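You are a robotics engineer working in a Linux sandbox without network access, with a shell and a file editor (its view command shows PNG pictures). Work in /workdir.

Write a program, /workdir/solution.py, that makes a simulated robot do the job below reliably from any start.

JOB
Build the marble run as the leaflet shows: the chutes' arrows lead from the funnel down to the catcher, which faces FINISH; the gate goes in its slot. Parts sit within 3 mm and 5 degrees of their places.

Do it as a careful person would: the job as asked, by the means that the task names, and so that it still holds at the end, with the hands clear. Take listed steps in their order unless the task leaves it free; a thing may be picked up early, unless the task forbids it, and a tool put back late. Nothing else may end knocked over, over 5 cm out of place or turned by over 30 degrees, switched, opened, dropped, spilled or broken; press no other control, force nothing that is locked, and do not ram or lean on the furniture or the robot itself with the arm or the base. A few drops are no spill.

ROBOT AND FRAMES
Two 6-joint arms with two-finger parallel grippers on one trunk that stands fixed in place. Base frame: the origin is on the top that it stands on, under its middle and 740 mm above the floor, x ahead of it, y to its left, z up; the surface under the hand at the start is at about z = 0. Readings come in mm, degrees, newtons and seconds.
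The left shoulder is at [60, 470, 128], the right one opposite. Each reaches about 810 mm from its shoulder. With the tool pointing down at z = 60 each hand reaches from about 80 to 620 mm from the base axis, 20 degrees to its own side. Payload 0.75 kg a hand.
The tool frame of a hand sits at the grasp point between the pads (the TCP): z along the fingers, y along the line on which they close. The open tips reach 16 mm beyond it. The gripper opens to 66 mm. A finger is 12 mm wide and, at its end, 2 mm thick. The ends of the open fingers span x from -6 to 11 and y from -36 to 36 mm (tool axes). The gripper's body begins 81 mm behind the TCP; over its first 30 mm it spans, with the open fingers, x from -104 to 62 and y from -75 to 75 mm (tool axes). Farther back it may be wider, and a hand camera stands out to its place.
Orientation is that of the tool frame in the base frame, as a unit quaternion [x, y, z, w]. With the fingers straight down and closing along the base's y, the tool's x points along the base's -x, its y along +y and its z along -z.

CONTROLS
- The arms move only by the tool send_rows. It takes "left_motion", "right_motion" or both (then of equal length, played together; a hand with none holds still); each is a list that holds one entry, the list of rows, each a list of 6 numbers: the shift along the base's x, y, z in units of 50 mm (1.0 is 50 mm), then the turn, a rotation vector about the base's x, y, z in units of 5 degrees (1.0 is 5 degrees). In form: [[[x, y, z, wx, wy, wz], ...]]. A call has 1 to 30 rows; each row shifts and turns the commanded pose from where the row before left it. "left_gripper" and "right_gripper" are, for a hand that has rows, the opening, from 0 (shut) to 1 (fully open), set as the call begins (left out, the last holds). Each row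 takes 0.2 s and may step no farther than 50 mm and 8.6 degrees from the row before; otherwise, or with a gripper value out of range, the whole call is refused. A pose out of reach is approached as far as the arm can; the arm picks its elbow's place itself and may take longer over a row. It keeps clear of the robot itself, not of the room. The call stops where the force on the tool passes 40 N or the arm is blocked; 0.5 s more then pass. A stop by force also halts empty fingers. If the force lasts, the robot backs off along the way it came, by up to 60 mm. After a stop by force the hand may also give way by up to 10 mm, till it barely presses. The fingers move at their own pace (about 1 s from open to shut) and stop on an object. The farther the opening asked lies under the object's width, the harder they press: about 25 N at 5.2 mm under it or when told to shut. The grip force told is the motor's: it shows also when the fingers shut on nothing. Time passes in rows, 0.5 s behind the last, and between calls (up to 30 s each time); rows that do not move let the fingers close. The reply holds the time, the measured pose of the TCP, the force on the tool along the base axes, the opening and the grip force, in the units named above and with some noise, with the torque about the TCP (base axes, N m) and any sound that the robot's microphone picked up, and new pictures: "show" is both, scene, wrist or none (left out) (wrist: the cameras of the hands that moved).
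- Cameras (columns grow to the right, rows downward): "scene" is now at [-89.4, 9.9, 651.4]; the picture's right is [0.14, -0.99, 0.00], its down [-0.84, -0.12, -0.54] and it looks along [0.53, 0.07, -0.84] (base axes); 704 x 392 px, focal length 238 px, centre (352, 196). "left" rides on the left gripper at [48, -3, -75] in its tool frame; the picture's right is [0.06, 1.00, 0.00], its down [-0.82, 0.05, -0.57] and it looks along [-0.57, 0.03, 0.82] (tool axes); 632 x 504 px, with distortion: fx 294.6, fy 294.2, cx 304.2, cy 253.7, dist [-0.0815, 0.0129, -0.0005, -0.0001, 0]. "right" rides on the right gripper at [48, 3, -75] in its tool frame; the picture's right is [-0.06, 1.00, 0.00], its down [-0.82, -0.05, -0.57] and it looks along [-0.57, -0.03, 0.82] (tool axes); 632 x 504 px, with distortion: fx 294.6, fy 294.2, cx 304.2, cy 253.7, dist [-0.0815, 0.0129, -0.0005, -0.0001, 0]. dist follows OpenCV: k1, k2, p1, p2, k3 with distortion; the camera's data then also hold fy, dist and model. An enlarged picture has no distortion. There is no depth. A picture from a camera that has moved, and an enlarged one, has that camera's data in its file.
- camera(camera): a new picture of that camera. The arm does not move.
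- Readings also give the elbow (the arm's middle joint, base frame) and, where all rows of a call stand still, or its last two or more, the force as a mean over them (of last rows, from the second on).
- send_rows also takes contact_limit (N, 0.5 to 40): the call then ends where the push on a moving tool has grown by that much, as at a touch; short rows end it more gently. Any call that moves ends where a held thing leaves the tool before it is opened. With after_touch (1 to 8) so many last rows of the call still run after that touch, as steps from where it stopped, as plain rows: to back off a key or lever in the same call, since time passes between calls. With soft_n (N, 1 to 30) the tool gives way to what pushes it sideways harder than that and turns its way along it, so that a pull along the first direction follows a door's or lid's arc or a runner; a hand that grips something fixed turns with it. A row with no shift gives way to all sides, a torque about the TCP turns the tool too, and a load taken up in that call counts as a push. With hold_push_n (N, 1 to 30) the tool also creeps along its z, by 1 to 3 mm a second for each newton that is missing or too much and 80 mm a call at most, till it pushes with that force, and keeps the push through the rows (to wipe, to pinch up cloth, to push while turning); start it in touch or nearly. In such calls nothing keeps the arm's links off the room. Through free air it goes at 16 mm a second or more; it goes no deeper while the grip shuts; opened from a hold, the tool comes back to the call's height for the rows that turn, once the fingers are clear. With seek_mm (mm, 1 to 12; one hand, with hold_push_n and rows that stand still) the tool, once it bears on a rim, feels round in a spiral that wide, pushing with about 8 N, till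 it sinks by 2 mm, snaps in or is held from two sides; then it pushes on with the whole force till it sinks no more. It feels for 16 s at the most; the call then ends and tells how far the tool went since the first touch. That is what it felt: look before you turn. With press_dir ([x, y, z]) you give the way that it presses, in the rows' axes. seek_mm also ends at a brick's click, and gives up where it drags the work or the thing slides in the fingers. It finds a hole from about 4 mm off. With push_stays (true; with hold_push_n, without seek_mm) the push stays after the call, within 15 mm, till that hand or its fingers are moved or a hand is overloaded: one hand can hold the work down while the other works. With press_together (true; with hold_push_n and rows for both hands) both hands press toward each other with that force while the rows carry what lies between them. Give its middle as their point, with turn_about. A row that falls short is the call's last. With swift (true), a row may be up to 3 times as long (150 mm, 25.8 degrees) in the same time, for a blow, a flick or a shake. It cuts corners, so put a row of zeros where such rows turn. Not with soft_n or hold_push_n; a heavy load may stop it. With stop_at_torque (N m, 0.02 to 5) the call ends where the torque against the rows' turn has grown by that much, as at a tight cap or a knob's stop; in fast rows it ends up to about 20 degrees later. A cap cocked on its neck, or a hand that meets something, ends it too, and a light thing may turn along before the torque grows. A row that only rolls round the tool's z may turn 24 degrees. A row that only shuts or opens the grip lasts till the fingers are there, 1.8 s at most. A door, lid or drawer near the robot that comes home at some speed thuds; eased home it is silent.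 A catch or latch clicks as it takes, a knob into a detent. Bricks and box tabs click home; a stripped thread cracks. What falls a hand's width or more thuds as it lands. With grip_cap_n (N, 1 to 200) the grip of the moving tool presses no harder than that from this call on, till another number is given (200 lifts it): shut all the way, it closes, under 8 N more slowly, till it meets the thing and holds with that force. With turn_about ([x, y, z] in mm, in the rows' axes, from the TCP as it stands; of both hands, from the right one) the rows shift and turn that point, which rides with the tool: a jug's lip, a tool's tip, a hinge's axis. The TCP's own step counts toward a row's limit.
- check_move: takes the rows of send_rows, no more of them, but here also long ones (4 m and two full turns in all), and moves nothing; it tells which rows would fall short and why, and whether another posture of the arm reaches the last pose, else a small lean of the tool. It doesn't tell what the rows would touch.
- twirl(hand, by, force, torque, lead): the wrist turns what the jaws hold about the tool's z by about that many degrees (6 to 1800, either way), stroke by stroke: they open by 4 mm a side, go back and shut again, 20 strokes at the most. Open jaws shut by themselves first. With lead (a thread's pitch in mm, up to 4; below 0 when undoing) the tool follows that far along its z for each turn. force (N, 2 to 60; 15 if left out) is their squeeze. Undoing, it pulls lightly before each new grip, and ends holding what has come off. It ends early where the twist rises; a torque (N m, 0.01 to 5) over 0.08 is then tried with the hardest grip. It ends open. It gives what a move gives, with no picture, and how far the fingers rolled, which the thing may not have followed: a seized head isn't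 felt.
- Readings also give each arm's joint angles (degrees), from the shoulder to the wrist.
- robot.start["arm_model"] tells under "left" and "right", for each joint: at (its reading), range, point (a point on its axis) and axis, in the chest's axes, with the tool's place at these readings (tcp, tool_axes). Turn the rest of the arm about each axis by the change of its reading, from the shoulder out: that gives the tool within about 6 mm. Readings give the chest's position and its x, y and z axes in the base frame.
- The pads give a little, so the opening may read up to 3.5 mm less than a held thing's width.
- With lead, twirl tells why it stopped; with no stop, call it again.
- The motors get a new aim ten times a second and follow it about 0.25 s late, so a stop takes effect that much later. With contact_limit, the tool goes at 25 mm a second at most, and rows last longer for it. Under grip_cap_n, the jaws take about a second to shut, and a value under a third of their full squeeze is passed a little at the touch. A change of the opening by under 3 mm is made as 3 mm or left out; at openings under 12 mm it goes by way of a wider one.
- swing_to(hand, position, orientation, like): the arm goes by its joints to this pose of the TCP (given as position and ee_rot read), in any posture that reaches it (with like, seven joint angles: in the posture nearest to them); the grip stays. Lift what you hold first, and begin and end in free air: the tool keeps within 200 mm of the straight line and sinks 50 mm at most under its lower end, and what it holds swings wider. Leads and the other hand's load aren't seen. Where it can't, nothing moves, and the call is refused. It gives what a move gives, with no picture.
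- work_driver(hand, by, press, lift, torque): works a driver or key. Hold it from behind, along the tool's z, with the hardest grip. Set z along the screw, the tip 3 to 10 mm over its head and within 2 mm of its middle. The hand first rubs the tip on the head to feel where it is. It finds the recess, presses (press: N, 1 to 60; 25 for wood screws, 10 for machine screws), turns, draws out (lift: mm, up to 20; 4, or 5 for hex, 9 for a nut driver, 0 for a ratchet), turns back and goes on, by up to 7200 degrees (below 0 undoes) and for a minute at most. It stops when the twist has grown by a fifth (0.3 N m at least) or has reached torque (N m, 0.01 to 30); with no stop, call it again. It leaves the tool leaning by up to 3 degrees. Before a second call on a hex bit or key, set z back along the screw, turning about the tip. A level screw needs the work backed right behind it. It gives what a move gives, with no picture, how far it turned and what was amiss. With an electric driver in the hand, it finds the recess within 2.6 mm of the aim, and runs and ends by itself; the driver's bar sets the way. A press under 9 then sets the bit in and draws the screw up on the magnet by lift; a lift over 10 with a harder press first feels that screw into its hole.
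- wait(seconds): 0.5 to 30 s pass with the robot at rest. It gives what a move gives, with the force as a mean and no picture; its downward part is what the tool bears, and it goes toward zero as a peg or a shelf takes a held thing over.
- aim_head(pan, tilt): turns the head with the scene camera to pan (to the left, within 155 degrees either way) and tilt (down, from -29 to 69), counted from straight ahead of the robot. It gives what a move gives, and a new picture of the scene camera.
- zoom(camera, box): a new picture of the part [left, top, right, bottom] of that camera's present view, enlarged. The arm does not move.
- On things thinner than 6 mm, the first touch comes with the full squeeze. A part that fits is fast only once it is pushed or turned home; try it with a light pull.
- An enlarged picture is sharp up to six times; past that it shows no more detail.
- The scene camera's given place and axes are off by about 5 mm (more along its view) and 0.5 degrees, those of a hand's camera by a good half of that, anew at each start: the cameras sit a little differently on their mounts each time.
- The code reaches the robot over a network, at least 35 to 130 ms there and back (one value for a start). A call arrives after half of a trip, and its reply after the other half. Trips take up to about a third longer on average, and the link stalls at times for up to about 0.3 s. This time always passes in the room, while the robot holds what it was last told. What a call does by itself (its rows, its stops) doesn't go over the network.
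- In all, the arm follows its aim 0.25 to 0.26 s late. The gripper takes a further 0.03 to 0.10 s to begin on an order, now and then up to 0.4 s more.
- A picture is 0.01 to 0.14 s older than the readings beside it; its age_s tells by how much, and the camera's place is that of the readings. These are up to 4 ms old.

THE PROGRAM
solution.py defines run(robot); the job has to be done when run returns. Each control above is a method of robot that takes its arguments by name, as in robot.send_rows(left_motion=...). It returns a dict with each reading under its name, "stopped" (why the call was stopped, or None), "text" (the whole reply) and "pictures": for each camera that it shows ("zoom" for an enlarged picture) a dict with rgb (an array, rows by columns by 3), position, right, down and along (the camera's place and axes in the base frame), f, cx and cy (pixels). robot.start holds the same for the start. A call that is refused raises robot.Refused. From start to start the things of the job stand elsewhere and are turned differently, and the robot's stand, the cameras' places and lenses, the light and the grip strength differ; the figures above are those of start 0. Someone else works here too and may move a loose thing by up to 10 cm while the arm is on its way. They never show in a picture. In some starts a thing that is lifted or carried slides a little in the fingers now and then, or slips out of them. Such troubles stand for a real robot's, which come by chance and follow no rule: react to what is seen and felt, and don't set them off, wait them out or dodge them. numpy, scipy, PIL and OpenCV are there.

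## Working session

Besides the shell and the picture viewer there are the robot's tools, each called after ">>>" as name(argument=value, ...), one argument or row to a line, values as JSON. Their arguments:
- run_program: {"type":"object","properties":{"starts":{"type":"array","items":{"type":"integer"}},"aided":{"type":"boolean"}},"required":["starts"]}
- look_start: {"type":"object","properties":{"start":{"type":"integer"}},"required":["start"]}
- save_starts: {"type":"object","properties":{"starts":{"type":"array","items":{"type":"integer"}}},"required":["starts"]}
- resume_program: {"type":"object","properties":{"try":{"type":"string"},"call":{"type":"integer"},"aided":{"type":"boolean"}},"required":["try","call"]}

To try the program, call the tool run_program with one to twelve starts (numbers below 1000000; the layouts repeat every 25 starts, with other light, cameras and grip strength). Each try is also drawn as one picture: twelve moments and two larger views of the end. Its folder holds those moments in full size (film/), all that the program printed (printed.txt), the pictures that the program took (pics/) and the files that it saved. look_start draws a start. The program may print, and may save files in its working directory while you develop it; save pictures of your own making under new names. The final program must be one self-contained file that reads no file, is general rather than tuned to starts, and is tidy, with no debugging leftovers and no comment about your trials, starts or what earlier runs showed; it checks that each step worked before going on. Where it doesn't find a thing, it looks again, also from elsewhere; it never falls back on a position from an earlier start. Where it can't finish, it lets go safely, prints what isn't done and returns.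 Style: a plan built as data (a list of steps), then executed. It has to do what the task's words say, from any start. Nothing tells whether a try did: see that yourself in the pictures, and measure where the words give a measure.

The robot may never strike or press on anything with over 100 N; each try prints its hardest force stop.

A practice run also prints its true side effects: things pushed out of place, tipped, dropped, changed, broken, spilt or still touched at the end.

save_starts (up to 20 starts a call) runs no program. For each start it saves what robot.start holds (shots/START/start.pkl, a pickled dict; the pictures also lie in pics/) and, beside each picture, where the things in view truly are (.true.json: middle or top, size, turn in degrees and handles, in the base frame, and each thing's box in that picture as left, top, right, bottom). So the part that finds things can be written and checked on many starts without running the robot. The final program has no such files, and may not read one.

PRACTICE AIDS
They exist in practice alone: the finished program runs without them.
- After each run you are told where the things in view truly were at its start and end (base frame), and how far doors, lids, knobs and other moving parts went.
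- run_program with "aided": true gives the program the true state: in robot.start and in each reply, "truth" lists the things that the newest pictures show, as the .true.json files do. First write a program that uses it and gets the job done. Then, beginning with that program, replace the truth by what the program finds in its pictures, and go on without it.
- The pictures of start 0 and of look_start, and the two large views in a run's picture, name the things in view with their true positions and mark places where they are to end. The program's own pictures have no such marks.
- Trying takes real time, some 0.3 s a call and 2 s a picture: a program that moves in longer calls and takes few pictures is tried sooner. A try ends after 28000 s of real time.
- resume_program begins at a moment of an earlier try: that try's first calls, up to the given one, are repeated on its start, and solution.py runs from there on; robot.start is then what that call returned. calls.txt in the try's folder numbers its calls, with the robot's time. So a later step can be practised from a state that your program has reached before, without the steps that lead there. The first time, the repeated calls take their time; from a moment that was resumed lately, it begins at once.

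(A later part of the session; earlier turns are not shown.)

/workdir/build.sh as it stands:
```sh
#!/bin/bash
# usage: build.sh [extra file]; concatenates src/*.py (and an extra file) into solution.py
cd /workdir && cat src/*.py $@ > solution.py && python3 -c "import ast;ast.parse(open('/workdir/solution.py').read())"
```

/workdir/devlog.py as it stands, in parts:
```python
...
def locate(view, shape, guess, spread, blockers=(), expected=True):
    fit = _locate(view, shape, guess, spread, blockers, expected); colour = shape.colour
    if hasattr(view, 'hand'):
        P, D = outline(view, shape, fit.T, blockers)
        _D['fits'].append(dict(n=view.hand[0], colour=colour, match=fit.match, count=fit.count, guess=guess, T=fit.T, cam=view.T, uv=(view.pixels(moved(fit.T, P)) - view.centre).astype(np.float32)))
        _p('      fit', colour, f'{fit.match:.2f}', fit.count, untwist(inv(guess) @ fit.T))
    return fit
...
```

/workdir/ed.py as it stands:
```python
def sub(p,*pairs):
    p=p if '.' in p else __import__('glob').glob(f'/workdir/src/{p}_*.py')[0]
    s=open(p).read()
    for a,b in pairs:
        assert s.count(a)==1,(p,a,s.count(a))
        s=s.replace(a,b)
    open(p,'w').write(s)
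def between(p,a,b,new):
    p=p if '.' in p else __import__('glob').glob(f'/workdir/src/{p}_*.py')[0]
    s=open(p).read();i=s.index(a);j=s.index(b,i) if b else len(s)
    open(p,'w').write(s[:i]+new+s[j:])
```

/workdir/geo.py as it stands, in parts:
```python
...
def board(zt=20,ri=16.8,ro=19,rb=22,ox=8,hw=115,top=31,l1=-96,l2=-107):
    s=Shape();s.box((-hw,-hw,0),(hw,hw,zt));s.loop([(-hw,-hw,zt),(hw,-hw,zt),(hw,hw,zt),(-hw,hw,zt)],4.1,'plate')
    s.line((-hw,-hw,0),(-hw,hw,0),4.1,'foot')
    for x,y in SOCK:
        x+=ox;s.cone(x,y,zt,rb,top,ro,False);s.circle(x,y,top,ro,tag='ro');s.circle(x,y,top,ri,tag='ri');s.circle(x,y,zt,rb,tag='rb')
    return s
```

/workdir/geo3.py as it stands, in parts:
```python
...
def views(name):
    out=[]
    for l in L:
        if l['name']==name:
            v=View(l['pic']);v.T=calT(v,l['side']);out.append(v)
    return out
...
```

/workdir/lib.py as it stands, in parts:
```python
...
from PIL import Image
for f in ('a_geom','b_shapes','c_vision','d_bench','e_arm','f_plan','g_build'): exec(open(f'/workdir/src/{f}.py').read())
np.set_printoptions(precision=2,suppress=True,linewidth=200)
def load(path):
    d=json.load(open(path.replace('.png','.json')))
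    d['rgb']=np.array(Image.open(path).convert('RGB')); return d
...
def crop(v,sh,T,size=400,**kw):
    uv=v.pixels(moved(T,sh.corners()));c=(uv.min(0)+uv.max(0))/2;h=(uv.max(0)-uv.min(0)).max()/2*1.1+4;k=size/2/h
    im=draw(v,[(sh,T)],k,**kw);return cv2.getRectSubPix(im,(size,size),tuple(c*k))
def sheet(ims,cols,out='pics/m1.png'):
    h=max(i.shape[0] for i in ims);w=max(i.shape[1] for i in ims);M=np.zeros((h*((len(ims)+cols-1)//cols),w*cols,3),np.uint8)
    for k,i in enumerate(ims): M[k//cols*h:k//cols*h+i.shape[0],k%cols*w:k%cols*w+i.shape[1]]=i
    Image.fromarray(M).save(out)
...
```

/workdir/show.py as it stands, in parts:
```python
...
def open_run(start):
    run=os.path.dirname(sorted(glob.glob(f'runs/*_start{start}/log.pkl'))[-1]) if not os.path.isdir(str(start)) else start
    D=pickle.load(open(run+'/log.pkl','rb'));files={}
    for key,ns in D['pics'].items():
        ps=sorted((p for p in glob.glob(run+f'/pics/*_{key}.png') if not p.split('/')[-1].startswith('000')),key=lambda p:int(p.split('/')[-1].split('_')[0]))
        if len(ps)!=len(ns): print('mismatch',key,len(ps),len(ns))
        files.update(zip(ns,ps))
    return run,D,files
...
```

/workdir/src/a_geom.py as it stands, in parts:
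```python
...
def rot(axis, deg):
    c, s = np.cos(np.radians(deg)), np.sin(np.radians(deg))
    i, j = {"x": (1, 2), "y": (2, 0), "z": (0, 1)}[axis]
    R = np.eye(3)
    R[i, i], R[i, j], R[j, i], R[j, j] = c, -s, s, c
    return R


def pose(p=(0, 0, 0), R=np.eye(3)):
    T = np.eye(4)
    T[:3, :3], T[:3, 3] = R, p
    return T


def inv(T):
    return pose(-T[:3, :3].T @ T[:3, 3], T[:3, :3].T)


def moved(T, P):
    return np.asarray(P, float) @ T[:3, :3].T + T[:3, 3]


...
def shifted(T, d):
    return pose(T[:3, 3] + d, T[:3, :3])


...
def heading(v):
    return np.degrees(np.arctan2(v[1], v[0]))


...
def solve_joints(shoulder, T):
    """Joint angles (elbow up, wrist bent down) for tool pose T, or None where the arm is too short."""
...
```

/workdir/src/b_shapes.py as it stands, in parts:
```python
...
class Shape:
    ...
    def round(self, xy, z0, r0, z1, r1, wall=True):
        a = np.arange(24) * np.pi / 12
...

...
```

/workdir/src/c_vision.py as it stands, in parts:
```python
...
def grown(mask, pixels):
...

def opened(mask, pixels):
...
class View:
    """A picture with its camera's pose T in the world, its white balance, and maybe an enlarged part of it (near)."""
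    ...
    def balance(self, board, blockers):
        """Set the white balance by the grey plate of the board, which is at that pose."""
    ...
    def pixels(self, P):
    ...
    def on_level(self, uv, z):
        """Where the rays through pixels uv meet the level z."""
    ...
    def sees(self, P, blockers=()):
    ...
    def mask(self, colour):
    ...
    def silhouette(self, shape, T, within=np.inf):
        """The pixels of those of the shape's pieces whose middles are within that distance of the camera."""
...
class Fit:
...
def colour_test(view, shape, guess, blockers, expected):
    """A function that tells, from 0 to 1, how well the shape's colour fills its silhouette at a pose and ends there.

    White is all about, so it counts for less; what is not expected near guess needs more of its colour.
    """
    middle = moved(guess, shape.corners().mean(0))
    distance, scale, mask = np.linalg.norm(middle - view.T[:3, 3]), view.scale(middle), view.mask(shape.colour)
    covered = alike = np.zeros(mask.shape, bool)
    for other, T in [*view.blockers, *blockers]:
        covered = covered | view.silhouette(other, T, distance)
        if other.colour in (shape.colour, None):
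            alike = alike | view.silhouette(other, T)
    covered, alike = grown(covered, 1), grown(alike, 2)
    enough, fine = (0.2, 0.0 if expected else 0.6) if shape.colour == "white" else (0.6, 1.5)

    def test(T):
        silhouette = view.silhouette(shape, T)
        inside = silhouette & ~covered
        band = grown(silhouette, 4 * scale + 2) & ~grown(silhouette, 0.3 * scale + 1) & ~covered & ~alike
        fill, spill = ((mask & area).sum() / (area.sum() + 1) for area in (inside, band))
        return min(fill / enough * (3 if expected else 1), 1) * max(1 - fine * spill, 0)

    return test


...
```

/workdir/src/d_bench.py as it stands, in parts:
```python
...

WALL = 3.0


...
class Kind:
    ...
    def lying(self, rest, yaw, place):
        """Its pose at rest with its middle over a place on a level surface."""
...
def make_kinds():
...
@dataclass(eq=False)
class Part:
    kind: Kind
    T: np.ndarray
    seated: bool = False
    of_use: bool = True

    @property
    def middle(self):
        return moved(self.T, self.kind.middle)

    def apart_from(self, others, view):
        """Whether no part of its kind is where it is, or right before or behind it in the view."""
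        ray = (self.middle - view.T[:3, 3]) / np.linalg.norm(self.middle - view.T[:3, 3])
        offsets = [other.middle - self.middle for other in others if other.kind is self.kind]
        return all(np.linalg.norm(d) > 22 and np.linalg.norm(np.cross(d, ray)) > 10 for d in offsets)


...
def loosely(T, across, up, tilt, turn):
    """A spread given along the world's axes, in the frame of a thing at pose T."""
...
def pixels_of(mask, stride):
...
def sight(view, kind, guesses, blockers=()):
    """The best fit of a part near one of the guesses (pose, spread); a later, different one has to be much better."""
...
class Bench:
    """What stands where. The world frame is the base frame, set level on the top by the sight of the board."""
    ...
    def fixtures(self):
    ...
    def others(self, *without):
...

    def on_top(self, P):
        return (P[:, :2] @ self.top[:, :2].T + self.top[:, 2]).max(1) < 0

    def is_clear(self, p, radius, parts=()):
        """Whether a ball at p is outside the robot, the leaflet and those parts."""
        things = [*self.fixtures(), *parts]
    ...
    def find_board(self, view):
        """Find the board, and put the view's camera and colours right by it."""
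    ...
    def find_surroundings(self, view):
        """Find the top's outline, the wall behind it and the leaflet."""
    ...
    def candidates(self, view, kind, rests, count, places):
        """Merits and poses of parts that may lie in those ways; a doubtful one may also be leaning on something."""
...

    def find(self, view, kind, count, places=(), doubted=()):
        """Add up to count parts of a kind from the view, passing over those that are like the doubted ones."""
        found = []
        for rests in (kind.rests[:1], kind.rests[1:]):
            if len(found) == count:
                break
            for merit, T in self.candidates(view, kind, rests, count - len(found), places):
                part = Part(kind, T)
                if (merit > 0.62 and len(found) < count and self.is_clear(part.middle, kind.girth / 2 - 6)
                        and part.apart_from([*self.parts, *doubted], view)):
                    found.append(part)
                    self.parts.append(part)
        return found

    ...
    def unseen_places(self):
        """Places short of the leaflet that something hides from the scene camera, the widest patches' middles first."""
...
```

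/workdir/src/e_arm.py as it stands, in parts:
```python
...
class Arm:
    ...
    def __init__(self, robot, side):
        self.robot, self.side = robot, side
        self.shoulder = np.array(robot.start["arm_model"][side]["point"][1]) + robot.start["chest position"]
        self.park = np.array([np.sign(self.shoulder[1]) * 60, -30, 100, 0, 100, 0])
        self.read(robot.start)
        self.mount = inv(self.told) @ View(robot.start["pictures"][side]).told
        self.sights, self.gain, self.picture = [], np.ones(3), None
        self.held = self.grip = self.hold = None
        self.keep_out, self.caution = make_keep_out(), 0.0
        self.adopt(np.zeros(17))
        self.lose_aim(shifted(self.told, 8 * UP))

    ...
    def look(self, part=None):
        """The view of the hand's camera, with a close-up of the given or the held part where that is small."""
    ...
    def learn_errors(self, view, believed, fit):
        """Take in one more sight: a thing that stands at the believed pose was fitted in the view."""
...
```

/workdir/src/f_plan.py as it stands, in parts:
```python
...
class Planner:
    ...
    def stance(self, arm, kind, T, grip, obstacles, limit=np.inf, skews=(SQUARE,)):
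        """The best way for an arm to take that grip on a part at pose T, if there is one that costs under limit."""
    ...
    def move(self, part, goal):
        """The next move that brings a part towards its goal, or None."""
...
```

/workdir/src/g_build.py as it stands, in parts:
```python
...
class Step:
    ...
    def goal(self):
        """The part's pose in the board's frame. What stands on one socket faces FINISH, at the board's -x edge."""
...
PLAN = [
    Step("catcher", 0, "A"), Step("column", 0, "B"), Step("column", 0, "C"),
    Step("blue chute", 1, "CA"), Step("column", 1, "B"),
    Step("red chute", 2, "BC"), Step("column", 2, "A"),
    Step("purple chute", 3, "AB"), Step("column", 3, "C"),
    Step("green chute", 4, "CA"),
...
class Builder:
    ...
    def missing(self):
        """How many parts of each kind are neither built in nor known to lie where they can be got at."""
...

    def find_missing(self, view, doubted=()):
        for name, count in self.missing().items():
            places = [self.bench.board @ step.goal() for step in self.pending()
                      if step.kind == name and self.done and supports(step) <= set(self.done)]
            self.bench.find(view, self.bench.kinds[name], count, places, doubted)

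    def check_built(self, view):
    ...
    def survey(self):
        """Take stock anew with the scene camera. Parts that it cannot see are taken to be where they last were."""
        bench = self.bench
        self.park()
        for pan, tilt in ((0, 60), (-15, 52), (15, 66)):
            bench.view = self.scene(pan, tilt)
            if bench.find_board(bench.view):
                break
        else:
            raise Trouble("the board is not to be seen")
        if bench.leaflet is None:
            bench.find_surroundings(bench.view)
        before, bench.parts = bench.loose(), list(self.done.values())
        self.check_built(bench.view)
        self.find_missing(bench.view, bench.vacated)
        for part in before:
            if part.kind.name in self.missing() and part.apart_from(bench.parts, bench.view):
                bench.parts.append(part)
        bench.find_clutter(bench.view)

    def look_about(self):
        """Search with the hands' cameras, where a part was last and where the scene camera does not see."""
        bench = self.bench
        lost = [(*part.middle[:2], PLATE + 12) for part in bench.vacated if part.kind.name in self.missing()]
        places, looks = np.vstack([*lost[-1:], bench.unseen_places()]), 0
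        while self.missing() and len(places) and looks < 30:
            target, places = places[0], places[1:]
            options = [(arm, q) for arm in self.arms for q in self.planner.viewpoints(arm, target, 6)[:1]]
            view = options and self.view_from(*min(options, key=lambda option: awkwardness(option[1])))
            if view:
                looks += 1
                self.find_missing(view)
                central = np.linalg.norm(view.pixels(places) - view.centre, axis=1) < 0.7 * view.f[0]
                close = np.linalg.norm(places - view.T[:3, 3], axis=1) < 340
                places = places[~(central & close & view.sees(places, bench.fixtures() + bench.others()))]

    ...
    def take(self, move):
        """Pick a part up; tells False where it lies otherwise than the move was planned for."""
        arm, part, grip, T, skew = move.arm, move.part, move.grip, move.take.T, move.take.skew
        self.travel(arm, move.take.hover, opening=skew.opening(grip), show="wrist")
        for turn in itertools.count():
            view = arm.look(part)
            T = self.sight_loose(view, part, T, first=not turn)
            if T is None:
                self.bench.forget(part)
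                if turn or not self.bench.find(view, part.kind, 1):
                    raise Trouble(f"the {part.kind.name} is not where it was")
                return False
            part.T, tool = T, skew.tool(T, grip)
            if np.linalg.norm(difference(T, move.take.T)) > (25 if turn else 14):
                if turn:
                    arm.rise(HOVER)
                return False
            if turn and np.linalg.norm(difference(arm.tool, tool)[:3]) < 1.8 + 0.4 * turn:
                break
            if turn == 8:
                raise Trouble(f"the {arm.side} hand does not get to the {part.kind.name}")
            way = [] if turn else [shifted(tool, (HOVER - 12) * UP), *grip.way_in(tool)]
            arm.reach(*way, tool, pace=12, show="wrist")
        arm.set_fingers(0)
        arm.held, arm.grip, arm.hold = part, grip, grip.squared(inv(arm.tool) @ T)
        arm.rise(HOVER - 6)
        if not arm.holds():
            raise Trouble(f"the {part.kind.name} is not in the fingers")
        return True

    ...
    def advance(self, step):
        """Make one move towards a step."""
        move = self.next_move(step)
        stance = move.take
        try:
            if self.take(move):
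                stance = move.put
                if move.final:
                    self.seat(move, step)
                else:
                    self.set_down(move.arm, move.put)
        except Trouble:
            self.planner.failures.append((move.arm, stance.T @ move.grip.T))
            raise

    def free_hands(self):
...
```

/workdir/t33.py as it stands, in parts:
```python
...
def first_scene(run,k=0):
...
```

View /workdir/pics/m1.png

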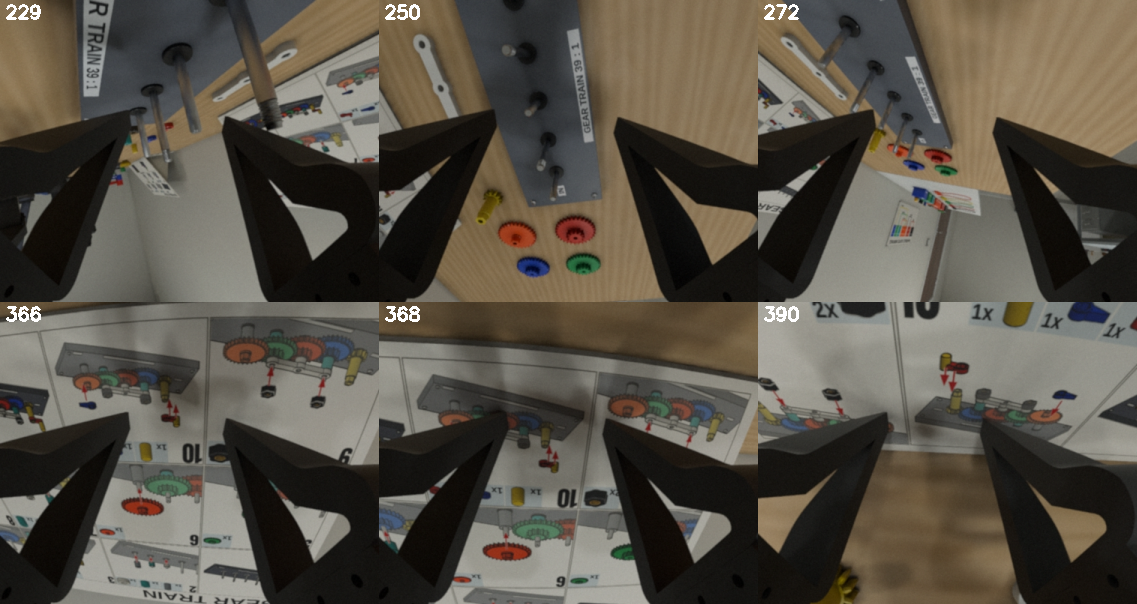

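```bash
cd /workdir && cat > replay.py <<'E'
"""Rebuild a Builder from the pictures of a clean run (first scene + calibration views)."""
from lib import *
from t33 import first_scene
class R:
    def __init__(s,n): s.start=pickle.load(open(f'shots/{n}/start.pkl','rb'))
def pictures(run):
    ps=sorted(glob.glob(run+'/pics/*.png'),key=lambda p:int(p.split('/')[-1].split('_')[0]))
    return [(int(p.split('/')[-1].split('_')[0]),p.split('_')[-1][:-4],p) for p in ps if not p.split('/')[-1].startswith('000')]
def hand_view(arm,p,gap=66):
    pic=load(p);arm.picture=pic;arm.gap=gap;arm.q=solve_joints(arm.shoulder,View(pic).told@inv(arm.mount));return arm.look()
def rebuild(run):
    B=Builder(R(int(run.split('start')[1])%25));b=B.bench
    b.view=first_scene(run,0);b.find_board(b.view);b.find_surroundings(b.view)
    for arm in B.arms:
        spread=np.array([22,22,8,3,3,3])
        for n,cam,p in [x for x in pictures(run) if x[1]==arm.side][:7]:
            view=hand_view(arm,p);fit=Fit(b.board)
            for shrink in (1,.5,.25):
                if fit.match<.8: fit=max(fit,locate(view,b.board_shape,fit.T,shrink*spread/(1+len(arm.sights))),key=lambda f:f.match)
            if fit.match>.6: arm.learn_errors(view,b.board,fit);view.balance(fit.T,[]);arm.gain=view.gain
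    b.base=pose(np.mean([a.base[:3,3] for a in B.arms],axis=0))
    return B
def set_done(B,k):
    b=B.bench;b.parts=[];B.done={}
    for st in PLAN[:k]:
        B.done[st]=Part(b.kinds[st.kind],b.board@st.goal(),True);b.parts.append(B.done[st])
def scene(B,run,k):
    v=first_scene(run,k);B.bench.find_board(v);B.bench.view=v;return v
E
cat > t80.py <<'E'
from replay import *
import sys
run='runs/041_start7507';B=rebuild(run);b=B.bench;K=b.kinds['column'];ims=[]
def report(name,v,least):
    out=[]
    for tag,rests in (('up',K.rests[:1]),('side',K.rests[1:])):
        seen=[]
        for m,T in b.candidates(v,K,rests,1,()):
            p=Part(K,T)
            if m>least and b.is_clear(p.middle,K.girth/2-6) and p.apart_from(b.parts+seen,v):
                seen.append(p);out.append(f"{tag} {m:.2f} {np.round(p.middle).astype(int).tolist()} t{np.degrees(np.arccos(T[2,2])):.0f}")
                if m>.62: ims.append(crop(v,K.shape,T,150))
    print(name,' | '.join(out[:5]),flush=True)
set_done(B,8)
for k in (1,3,7): report(f'scene{k}',scene(B,run,k),.56)
for n,cam,p in pictures(run):
    if n in (273,276,299,300,303,329,330,331,359,361,362): report(n,hand_view(B.arms[cam=='right'],p),.56)
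sheet(ims[:24],8)
E
python3 t80.py
```

```text
scene1 
scene3 
scene7 
273 up 0.61 [643, 516, 26] t11
276 
299 
300 
303 up 0.69 [498, -230, 18] t34 | up 0.65 [507, -42, 17] t32
329 side 0.62 [424, -262, 37] t98
330 up 0.66 [509, -128, 6] t36 | side 0.58 [239, -103, 32] t85
331 side 0.64 [-38, 57, 20] t90
359 side 0.58 [500, -206, 20] t90
361 
362 side 0.60 [552, 928, 20] t90 | side 0.57 [543, 960, 18] t90
```

View /workdir/pics/m1.png

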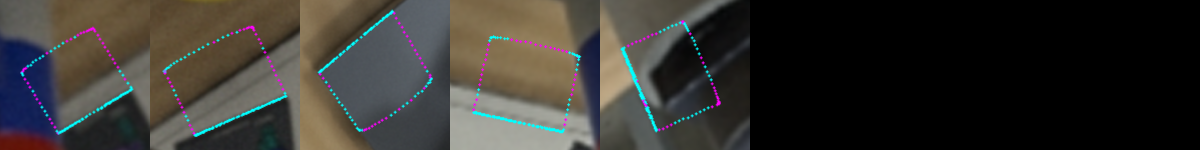

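```bash
cd /workdir && python3 - <<'E'
from ed import *
sub('d',('''    of_use: bool = True

''','''    of_use: bool = True
    merit: float = 1.0

'''),
('''    def on_top(self, P):
        return (P[:, :2] @ self.top[:, :2].T + self.top[:, 2]).max(1) < 0
''','''    def on_top(self, P):
        """Which points are over the top, and near enough to the board to be no part of someone else's work."""
        near = np.linalg.norm(P[:, :2] - self.board[:2, 3], axis=1) < WORK_RADIUS
        return near & ((P[:, :2] @ self.top[:, :2].T + self.top[:, 2]).max(1) < 0)
'''),
('''WALL = 3.0
''','''WALL, WORK_RADIUS = 3.0, 700.0
'''),
('''                part = Part(kind, T)
                if (merit > 0.62''','''                part = Part(kind, T, merit=merit)
                if (merit > 0.62'''))
sub('c',('''    White is all about, so it counts for less; what is not expected near guess needs more of its colour.
''','''    White is all about, so it counts for less; what is not expected near guess needs more of its colour, and little
    of the top's.
'''),
('''        return min(fill / enough * (3 if expected else 1), 1) * max(1 - fine * spill, 0)
''','''        bare = 0 if expected or shape.colour != "white" else (view.mask("wood") & inside).sum() / (inside.sum() + 1)
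        return min(fill / enough * (3 if expected else 1), 1) * max(1 - fine * spill, 0) * min(1.3 - bare, 1)
'''))
sub('g',('''    def find_missing(self, view, doubted=()):
        for name, count in self.missing().items():
''','''    def find_missing(self, view, doubted=()):
        found = []
        for name, count in self.missing().items():
'''),
('''            self.bench.find(view, self.bench.kinds[name], count, places, doubted)
''','''            found += self.bench.find(view, self.bench.kinds[name], count, places, doubted)
        return found
'''),
('''        """Search with the hands' cameras, where a part was last and where the scene camera does not see."""
''','''        """Search with the hands' cameras, where a part was last and where the scene camera does not see.

        A doubtful find counts only once a second view shows it in the same place.
        """
'''),
('''        places, looks = np.vstack([*lost[-1:], bench.unseen_places()]), 0
        while self.missing() and len(places) and looks < 30:
''','''        places, glimpsed, looks = np.vstack([*lost[-1:], bench.unseen_places()]), [], 0
        while self.missing() and len(places) and looks < 40:
'''),
('''                self.find_missing(view)
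                central''','''                for part in self.find_missing(view):
                    if part.merit < 0.8 and not any(map(part.is_like, glimpsed)):
                        bench.parts.remove(part)
                        doubtful.append(part)
                central'''))
E
sed -n '/def look_about/,/def calibrate/p' src/g_build.py; sed -n '/def mask/,/def distance_to/p' src/c_vision.py
```

```text
    def look_about(self):
        """Search with the hands' cameras, where a part was last and where the scene camera does not see.

        A doubtful find counts only once a second view shows it in the same place.
        """
        bench = self.bench
        lost = [(*part.middle[:2], PLATE + 12) for part in bench.vacated if part.kind.name in self.missing()]
        places, glimpsed, looks = np.vstack([*lost[-1:], bench.unseen_places()]), [], 0
        while self.missing() and len(places) and looks < 40:
            target, places = places[0], places[1:]
            options = [(arm, q) for arm in self.arms for q in self.planner.viewpoints(arm, target, 6)[:1]]
            view = options and self.view_from(*min(options, key=lambda option: awkwardness(option[1])))
            if view:
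                looks += 1
                for part in self.find_missing(view):
                    if part.merit < 0.8 and not any(map(part.is_like, glimpsed)):
                        bench.parts.remove(part)
                        doubtful.append(part)
                central = np.linalg.norm(view.pixels(places) - view.centre, axis=1) < 0.7 * view.f[0]
                close = np.linalg.norm(places - view.T[:3, 3], axis=1) < 340
                places = places[~(central & close & view.sees(places, bench.fixtures() + bench.others()))]

    def calibrate(self, arm):
    def mask(self, colour):
        if "hsv" not in self.cache:
            balanced = cv2.GaussianBlur(self.rgb, (0, 0), 0.8) * self.gain.astype(np.float32)
            self.cache["hsv"] = cv2.cvtColor(balanced, cv2.COLOR_RGB2HSV, dst=balanced).transpose(2, 0, 1)
        hue, saturation, value = self.cache["hsv"]
        if colour == "white":
            return (saturation < 0.2) & (value > 85)
        if colour == "grey":
            return (saturation < np.where(abs(hue - 220) < 60, 0.45, 0.17)) & (value < 200)
        if colour == "wood":
            return (hue > 17) & (hue < 44) & (saturation > 0.22) & (saturation < 0.66) & (value > 45)
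        low, high = HUES[colour]
        least = {"red": 0.55, "yellow": 0.56, "blue": 0.5}.get(colour, 0.35)
        return ((hue - low) % 360 < (high - low) % 360) & (saturation > least) & (value > 25)

    def silhouette(self, shape, T, within=np.inf):
        """The pixels of those of the shape's pieces whose middles are within that distance of the camera."""
        inside = np.zeros(self.rgb.shape[:2], np.uint8)
        for _, corners, centre, _ in shape.pieces:
            if np.linalg.norm(moved(T, centre) - self.T[:3, 3]) < within:
                cv2.fillConvexPoly(inside, cv2.convexHull(np.rint(self.pixels(moved(T, corners))).astype(np.int32)), 1)
        return inside > 0

    def distance_to(self, colour):
```

```bash
cd /workdir && python3 - <<'E'
from ed import *
between('g','''                for part in self.find_missing(view):''','''    def calibrate''','''                central = np.linalg.norm(view.pixels(places) - view.centre, axis=1) < 0.7 * view.f[0]
                close = np.linalg.norm(places - view.T[:3, 3], axis=1) < 340
                places = places[~(central & close & view.sees(places, bench.fixtures() + bench.others()))]
                for part in self.find_missing(view):
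                    if part.merit < 0.8 and not any(map(part.is_like, glimpsed)):
                        bench.parts.remove(part)
                        glimpsed.append(part)
                        places = np.vstack([part.middle, places])

''')
sub('g',('''A doubtful find counts only once a second view shows it in the same place.''','''A doubtful find is looked at again, and counts only once two views show it in the same pose.'''),
('''            if part.kind.name in self.missing() and part.apart_from(bench.parts, bench.view):''','''            if part.merit and part.kind.name in self.missing() and part.apart_from(bench.parts, bench.view):'''),
('''            self.planner.failures.append((move.arm, stance.T @ move.grip.T))
''','''            self.planner.failures.append((move.arm, stance.T @ move.grip.T))
            move.part.merit = 0.0
'''))
sub('d',('''class Part:
''','''class Part:
    """A part at pose T; merit is how well the picture showed it, and nil where it has to be found anew."""
'''),
('''    def apart_from(self, others, view):''','''    def is_like(self, other):
        """Whether the other is of this kind and in this pose, as nearly as two views agree."""
        return (other.kind is self.kind and np.linalg.norm(other.middle - self.middle) < 15
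                and abs(other.T[:3, 2] @ self.T[:3, 2]) > 0.9)

    def apart_from(self, others, view):'''))
E
cat > t81.py <<'E'
"""Share of wood inside true columns' silhouettes (scene + hand views)."""
from state import *
from t33 import first_scene
K=make_kinds();col=K['column'];sc=[];hd=[]
def bare(v,T):
    s=v.silhouette(col.shape,T);return (v.mask('wood')&s).sum()/(s.sum()+1)
for run in sorted(glob.glob('runs/033_*')+glob.glob('runs/039_*')):
    run,D,files=open_run(run);v=first_scene(run,0);b=Bench(K);b.find_board(v)
    ps=D['scenes'][0][6];sc+=[bare(v,T) for n,T,s in ps if n=='column']
    gains={a['side']:a['gain'] for a in D['states'][0]['arms']};best={}
    for f in D['fits']:
        if f['colour']=='white' and f['match']>.75 and f['T'][2,3]<3 and f['match']>best.get(f['n'],dict(match=0))['match']: best[f['n']]=f
    for n,f in best.items():
        if 'zoom' in files[n]: continue
        v=View(load(files[n]),gains[files[n].split('_')[-1][:-4]]);v.T=f['cam'];hd.append(bare(v,f['T']))
print('scene',len(sc),np.percentile(sc,[50,90,100]),'hand',len(hd),np.percentile(hd,[50,90,97,100]))
E
python3 t81.py; python3 t80.py
```

```text
scene 35 [0.08 0.2  0.29] hand 77 [0.11 0.21 0.23 0.24]
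scene1 
scene3 
scene7 
273 
276 
299 
300 side 0.57 [228, -110, 35] t89
303 
329 
330 side 0.58 [239, -103, 32] t85
331 side 0.64 [-38, 57, 20] t90
359 
361 
362 
```

```bash
cd /workdir && sed -i 's/min(1.3 - bare, 1)/min(1.35 - bare, 1)/' src/c_vision.py && cat > t82.py <<'E'
"""False finds: all true parts known, look for one more of each kind in hand views."""
from replay import *
import sys
for run in sys.argv[1:]:
    B=rebuild(run);b=B.bench;B.find_missing(b.view);out=[]
    if B.missing(): out.append(str(B.missing()))
    for arm in B.arms:
        for n,cam,p in [x for x in pictures(run) if x[1]==arm.side][:7]:
            v=hand_view(arm,p)
            for name in ('column','gate','funnel','catcher'):
                for part in b.find(v,b.kinds[name],1):
                    b.parts.remove(part);near=min(np.linalg.norm(q.middle-part.middle) for q in b.parts if q.kind is part.kind)
                    out.append(f"{n}:{name} {part.merit:.2f} {np.round(part.middle).astype(int).tolist()} d{near:.0f}")
    print(run[-4:],' | '.join(out),flush=True)
E
time (ls -d runs/041_start7507 runs/041_start7518 runs/033_start1006 runs/033_start1051 runs/037_start415 runs/040_start513 | xargs -P 2 -n 1 timeout 500 python3 t82.py)
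```

```text
1051 42:gate 0.73 [343, 449, 8] d892 | 44:gate 0.65 [340, 473, 8] d915
1006 29:gate 0.65 [490, -182, 16] d23 | 34:column 0.79 [-31, 26, 24] d209 | 36:column 0.66 [-35, -235, 18] d251 | 44:gate 0.67 [384, 655, 8] d855 | 44:funnel 0.77 [497, -185, 28] d638
t415 26:gate 0.77 [403, 136, 9] d426 | 28:gate 0.63 [407, 131, 31] d423 | 34:column 0.63 [-60, -235, 20] d271 | 34:gate 0.65 [282, -240, 16] d32 | 42:gate 0.66 [395, 605, 7] d883 | 42:funnel 0.65 [391, 127, 25] d26 | 44:column 0.64 [280, 635, 33] d208 | 46:gate 0.69 [407, 130, 20] d422 | 47:gate 0.76 [397, 140, 8] d428 | 47:funnel 0.63 [402, 124, 26] d25 | 51:column 0.71 [514, -269, 18] d271 | 51:gate 0.74 [414, 131, 12] d425
t513 25:funnel 0.75 [234, -219, 22] d664 | 27:funnel 0.66 [250, -241, 22] d684 | 30:column 0.62 [104, -138, 41] d53 | 42:catcher 0.63 [119, 340, 10] d24 | 46:funnel 0.79 [266, -231, 23] d674
Still running in the background as job /tmp/bash_jobs.1000/51e9efa9ccc5 (pid 11422).
```

```bash
cd /workdir && kill -- -$(cat /tmp/bash_jobs.1000/51e9efa9ccc5/pid) 2>/dev/null; python3 - <<'E'
from ed import *
sub('c',('''            alike = alike | view.silhouette(other, T)
''','''            alike = alike | view.silhouette(other, T)
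        if other.colour == shape.colour and not expected:
            mask = mask & ~grown(view.silhouette(other, T), 2)
'''),
('''    White is all about, so it counts for less; what is not expected near guess needs more of its colour, and little
    of the top's.
''','''    White is all about, so it counts for less. What is not expected near guess needs more of its colour, beside
    what the known things show of it, and little of the top's.
'''))
sub('g',('part.merit < 0.8 and','part.merit < 0.85 and'))
E
cat t65.py | cut -c1-200
```

```text
import sys,time
from state import *
from t33 import first_scene
ims=[]
for start,ks in ((219,(1,4,5,7,10)),(202,(1,2,5,6)),(210,(1,2,3)),(221,(1,2,3))):
    run,D,files=open_run(start)
    for k in ks:
        sc=D['scenes'][k];v=first_scene(run,k);v.T=sc[1];B=restore(start,[i for i,s in enumerate(D['states']) if s['n']<=sc[0]][-1],scene=k);b=B.bench;b.parts=list(B.done.values());v.balance(b.board,b
        t=time.time();B.find_missing(v);odd=[p for p in b.loose() if p.middle[2]>26 or (p.T[2,2]<.995 and p.kind.name!='gate')]
        print(start,k,f'{time.time()-t:.0f}s',B.missing(),[(p.kind.name,np.round(p.middle).tolist(),round(angle(p.T[:3,2],UP))) for p in odd],flush=True)
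        ims+=[crop(v,p.kind.shape,p.T,250) for p in odd]
sheet(ims,6)
```

```bash
cd /workdir && sed -i "s#exec(open(f'/workdir/src/{f}.py').read())#exec(open(f\"/workdir/{__import__('os').environ.get('SRC','src')}/{f}.py\").read())#" lib.py && export OMP_NUM_THREADS=1 OPENBLAS_NUM_THREADS=1 && (SRC=bak/src_7 timeout 560 python3 t65.py > /tmp/t65_old.txt 2>&1 & timeout 560 python3 t65.py > /tmp/t65_new.txt 2>&1; wait); sed -E 's/ [0-9]+s / /' /tmp/t65_old.txt > /tmp/o; sed -E 's/ [0-9]+s / /' /tmp/t65_new.txt > /tmp/n; wc -l /tmp/o /tmp/n | head -2; cut -c1-130 /tmp/n; echo DIFF; diff /tmp/o /tmp/n | cut -c1-130
```

```text
  10 /tmp/o
  13 /tmp/n
219 1 {} [('blue chute', [324.0, 163.0, 26.0], 90)]
219 4 {} [('blue chute', [363.0, 148.0, 28.0], 96)]
219 5 {} [('column', [321.0, -29.0, 80.0], 116)]
219 7 {} [('column', [310.0, -33.0, 86.0], 66)]
219 10 {} [('column', [293.0, -173.0, 20.0], 90), ('column', [311.0, -34.0, 83.0], 68)]
202 1 {} [('column', [19.0, -334.0, 19.0], 90)]
202 2 {} [('purple chute', [427.0, 169.0, 21.0], 102), ('column', [19.0, -334.0, 19.0], 90)]
202 5 {} [('purple chute', [427.0, 169.0, 21.0], 102), ('column', [19.0, -334.0, 19.0], 90)]
202 6 {} [('purple chute', [427.0, 169.0, 21.0], 102), ('column', [19.0, -334.0, 19.0], 90)]
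210 1 {} []
210 2 {} []
210 3 {} []
221 1 {} []
DIFF
3c3
< 219 5 {} [('column', [320.0, -29.0, 82.0], 119)]
---
> 219 5 {} [('column', [321.0, -29.0, 80.0], 116)]
10a11,13
> 210 2 {} []
> 210 3 {} []
> 221 1 {} []
```

```bash
cd /workdir && export OMP_NUM_THREADS=1 OPENBLAS_NUM_THREADS=1 && ls -d runs/037_start415 runs/040_start513 | xargs -P 2 -n 1 timeout 500 python3 t82.py; ./build.sh devlog.py
```

```text
t415 34:column 0.63 [-60, -235, 20] d271 | 42:gate 0.66 [395, 605, 7] d883 | 44:column 0.64 [280, 635, 33] d208 | 51:column 0.71 [514, -269, 18] d271
t513 
```

>>> run_program(
  starts=[7507],
)

```text
start 7507: the program ran to its end; ended at 606 s after 236 calls; force stops 0; side effects: none; picture: runs/042_start7507/film.png
truly, at the start (base frame, mm): tower column middle [188.0, -333.0, 20.0], turned 131.0 degrees; tower column middle [124.0, -583.0, 20.0], turned -169.0 degrees; tower column middle [344.0, -523.0, 20.0], turned -14.0 degrees; tower column middle [543.0, 107.0, 20.0], turned -78.0 degrees; tower column middle [429.0, 228.0, 20.0], turned -168.0 degrees; marble chute middle [179.0, 189.0, 20.0], turned -122.0 degrees; marble chute middle [377.0, -377.0, 20.0], turned 161.0 degrees; marble chute middle [356.0, 119.0, 20.0], turned -153.0 degrees; marble chute middle [487.0, -541.0, 20.0], turned 70.0 degrees; marble catcher middle [106.0, -41.0, 20.0], turned -42.0 degrees; start funnel middle [437.0, 5.0, 16.0], turned 31.0 degrees; start gate middle [247.0, -422.0, 7.0], turned -27.0 degrees; crank handle middle [385.0, 425.0, 13.0], turned -90.0 degrees; output pointer middle [415.0, 493.0, 5.0], turned -90.0 degrees; short spacer middle [335.0, 500.0, 6.0], turned -90.0 degrees; thumb nut middle [305.0, 435.0, 7.0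], turned -90.0 degrees
truly, at the end (base frame, mm): tower column middle [305.0, -235.0, 43.0], turned 101.0 degrees; tower column middle [305.0, -235.0, 75.0], turned -64.0 degrees; tower column middle [305.0, -105.0, 107.0], turned -124.0 degrees; tower column middle [418.0, -170.0, 139.0], turned 102.0 degrees; marble chute middle [361.0, -137.0, 75.0], turned 150.0 degrees; marble chute middle [361.0, -202.0, 107.0], turned 30.0 degrees; marble chute middle [305.0, -170.0, 139.0], turned -90.0 degrees; marble chute middle [361.0, -137.0, 171.0], turned 150.0 degrees; marble catcher middle [288.0, -105.0, 43.0], turned 180.0 degrees; start funnel middle [417.0, -169.0, 199.0], turned 31.0 degrees; start gate middle [361.0, -137.0, 181.0], turned 150.0 degrees; short spacer middle [275.0, 620.0, 6.0], turned -90.0 degrees; long spacer middle [275.0, 560.0, 17.0], turned -90.0 degrees; thumb nut middle [335.0, 620.0, 7.0], turned -90.0 degrees; medium spacer middle [275.0, 500.0, 12.0], turned -90.0 degrees; gate rest middle [355.0, -595.0, 8.0], turned -90.0 degrees
The marble run is built.
```

```bash
cd /workdir && ./build.sh && W=170 ./L 7507 | head -20
```

```text
[ 43  137s]   hand search column 6s 
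[ 44  148s]   hand search column 1s column(124,-579,20)
[ 45  153s]   hand search column 1s column(124,-579,20)
[236  606s] end; real 1172 cpu 100 picture calls 153 589 other calls 487
```

```bash
cd /workdir && python3 - <<'E'
from ed import *
sub('d',('''    def find(self, view, kind, count, places=(), doubted=()):''','''    def find(self, view, kind, count, places=(), doubted=(), least=LIKELY):'''),
('''(merit > 0.62 and''','''(merit > least and'''),
('''WALL, WORK_RADIUS = 3.0, 700.0
''','''WALL, WORK_RADIUS = 3.0, 700.0
LIKELY, CERTAIN = 0.62, 0.85  # merits of a find
'''))
sub('g',('part.merit < 0.85 and','part.merit < CERTAIN and'),
('self.bench.find(view, part.kind, 1):','self.bench.find(view, part.kind, 1, least=CERTAIN):'))
import json,glob,numpy as np
ps=sorted(glob.glob('runs/041_start7518/pics/*.json'),key=lambda p:int(p.split('/')[-1].split('_')[0]))
out=[]
for p in ps:
    n=p.split('/')[-1][:-5]
    if 'zoom' in n or int(n.split('_')[0])<255: continue
    j=json.load(open(p));out.append(n.replace('_left','L').replace('_right','R')+('' if 'scene' in n else str(np.round(j['position']).astype(int).tolist()).replace(' ','')))
print(' '.join(out))
E
./build.sh; grep -n "_wrap(Bench, 'find'" devlog.py | cut -c1-200
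```

```text
265R[242,-481,148] 267R[240,-478,104] 271R[150,-150,148] 282L[109,-93,114] 284L[111,-88,57] 288L[334,96,328] 291L[336,98,295] 293L[336,97,294] 295L[335,97,294] 297L[335,96,295] 299L[336,97,286] 301L[336,97,305] 303L[334,97,294] 305L[334,97,294] 307L[333,96,294] 309L[333,96,286] 311L[332,99,284] 313L[331,96,304] 315L[332,99,294] 318L[333,98,292] 320L[332,97,284] 322L[330,99,283] 324L[329,99,303] 326L[329,101,290] 328L[329,101,290] 330L[328,101,283] 332L[327,100,301] 334L[331,99,289] 336L[333,98,290] 338L[332,98,289] 340L[330,99,283] 342L[329,98,303] 346L[124,-72,106] 356_scene 373R[84,-221,139] 375R[84,-224,92] 380R[108,-123,140] 392L[153,-91,103] 394L[152,-96,62] 396L[151,-95,60] 401L[333,97,324] 403L[333,97,295] 405L[333,97,278] 409L[332,96,317] 413L[482,472,172] 414L[482,472,123] 418L[422,41,347] 419L[424,40,310] 420L[423,40,298] 423L[422,40,341] 428_scene
58:_wrap(Bench, 'find', lambda s, r, t, view, kind, *a: hasattr(view, 'hand') and _p('  hand search', kind.name, f'{t:.0f}s', _parts(r)))
```

```bash
cd /workdir && sed -i "s/lambda s, r, t, view, kind, \*a: hasattr(view, 'hand') and _p('  hand search'/lambda s, r, t, view, kind, *a, **k: hasattr(view, 'hand') and _p('  hand search'/" devlog.py && python3 - <<'E'
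import numpy as np, cv2, glob, json
from PIL import Image
d='runs/041_start7518/pics/';ims=[]
for n in (292,298,300,310,321,331,404,406):
    p=glob.glob(d+f'{n}_*.png')[0];im=np.array(Image.open(p).convert('RGB'));h,w=im.shape[:2]
    im=cv2.resize(im[h//6:h-h//6,w//5:w-w//5],(300,266),interpolation=cv2.INTER_AREA);im=(255*(im/255.)**.8).astype(np.uint8)
    cv2.putText(im,p.split('/')[-1][:-4],(5,18),0,.6,(255,255,255),2); ims.append(im)
Image.fromarray(np.vstack([np.hstack(ims[:4]),np.hstack(ims[4:])])).save('pics/m1.png')
ps=sorted(glob.glob(d+'*.json'),key=lambda p:int(p.split('/')[-1].split('_')[0]))
print(' '.join(p.split('/')[-1][:-5].replace('_left','L').replace('_right','R')+('' if 'scene' in p else str(np.round(json.load(open(p))['position']).astype(int).tolist()).replace(' ','')) for p in ps if 'zoom' not in p and 180<int(p.split('/')[-1].split('_')[0])<266))
E
```

```text
181R[399,-241,138] 182R[400,-242,92] 184R[399,-240,93] 188R[133,-38,150] 196L[136,57,151] 197L[140,58,102] 198L[139,56,102] 206_scene 223L[178,103,155] 224L[176,102,108] 231L[381,64,306] 232L[382,65,270] 233L[382,64,270] 234L[381,64,268] 235L[382,64,270] 236L[382,64,257] 240L[382,65,301] 243R[248,-381,137] 248_scene 265R[242,-481,148]
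```

View /workdir/pics/m1.png

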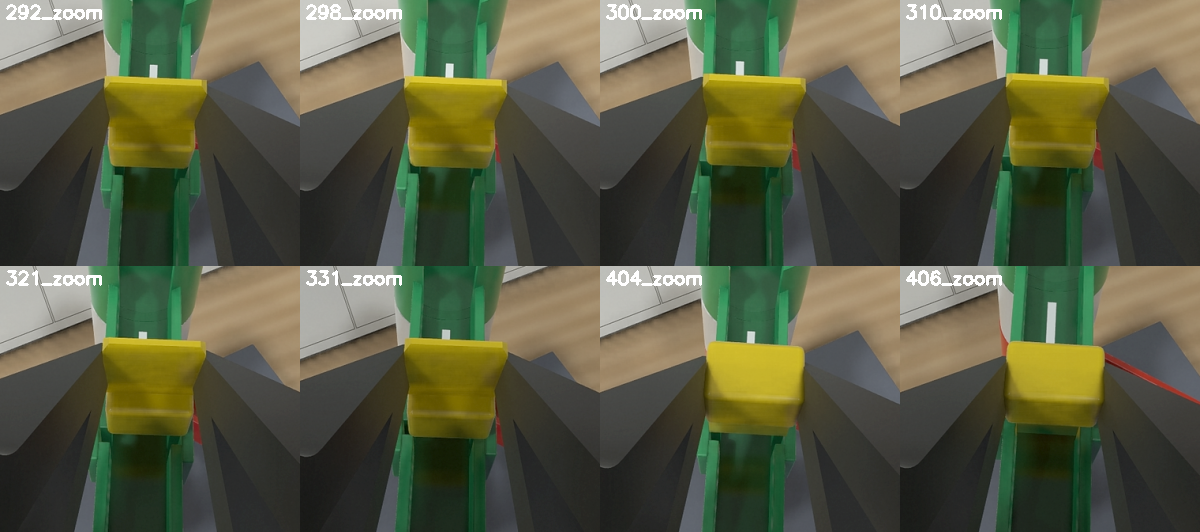

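```bash
cd /workdir && grep -n "def make_gate" -A12 src/b_shapes.py && cat > t83.py <<'E'
from replay import *
run='runs/041_start7518';B=rebuild(run);b=B.bench;K=b.kinds['gate'];set_done(B,10);ims=[]
def turned(T):
    m=moved(T,K.middle);return pose(m,rot('z',180))@pose(-m)@T
v=scene(B,run,2)
c=b.candidates(v,K,K.rests[:1],1,())[:3];print('scene',[(round(m,2),np.round(moved(T,K.middle)).tolist(),round(heading(T[:3,2]))) for m,T in c])
ims.append(crop(v,K.shape,c[0][1],200))
P={n:(cam,p) for n,cam,p in pictures(run)}
for n in (265,267,282,284,373,392):
    arm=B.arms[P[n][0]=='right'];view=hand_view(arm,P[n][1],35)
    near=View(load(P[n+1][1]),arm.gain);near.T,near.blockers=view.T@inv(view.told)@near.told,view.blockers
    p=near.on_level(np.median(pixels_of(opened(near.mask('yellow'),5),2),0),7)[0]
    fits=[sight(near,K,[(T,loosely(T,5,1.5,.5,10))]) for yaw in range(0,360,30) for T in [K.lying(K.rests[0],yaw,np.zeros(3))] for T in [shifted(T,(p-moved(T,K.middle))*[1,1,0])]]
    f=max(fits,key=lambda f:f.match);T=turned(f.T);g=sight(near,K,[(T,loosely(T,5,1.5,.5,3)),(T,loosely(T,8,4,4,8))])
    print(n,'best %.2f n%d head %d | turned %.2f n%d'%(f.match,f.count,heading(f.T[:3,2]),g.match,g.count))
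    if n in (265,282): ims+=[crop(near,K.shape,f.T,200),crop(near,K.shape,g.T,200)]
sheet(ims,5)
E
python3 t83.py
```

```text
193:def make_gate():
194-    """Stands on the tip of its blade, which lies across x."""
195-    s = Shape("yellow")
196-    s.rounded_box((-7, -10.5, 18.8), (7, 10.5, 32.8), 1.8)
197-    s.piece([(side * x, edge * y, z) for x, y, z in ((0.7, 9.6, 0), (1.6, 10.5, 0.9), (1.6, 10.5, 19))
198-             for side in (-1, 1) for edge in (-1, 1)])
199-    for side in (-1, 1):
200-        s.line((side * 0.7, -9.6, 0), (side * 0.7, 9.6, 0), step=1.6)
201-        s.line((side * 1.6, -10.5, 0.9), (side * 1.6, 10.5, 0.9), step=1.1)
202-        for edge in (-1, 1):
203-            s.line((side * 1.6, edge * 10.5, 0.9), (side * 1.6, edge * 10.5, 18.8), step=1.1)
204-    return s
205-
scene [(np.float64(0.92), [252.0, -513.0, 7.0], 130), (np.float64(0.89), [249.0, -508.0, 7.0], -49), (np.float64(0.0), [492.0, 478.0, 7.0], 31)]
265 best 0.90 n145 head -49 | turned 0.74 n172
267 best 0.81 n141 head -49 | turned 0.55 n152
282 best 0.81 n149 head 119 | turned 0.81 n161
284 best 0.76 n143 head -59 | turned 0.46 n117
373 best 0.89 n151 head -104 | turned 0.61 n142
392 best 0.83 n143 head 14 | turned 0.51 n159
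```

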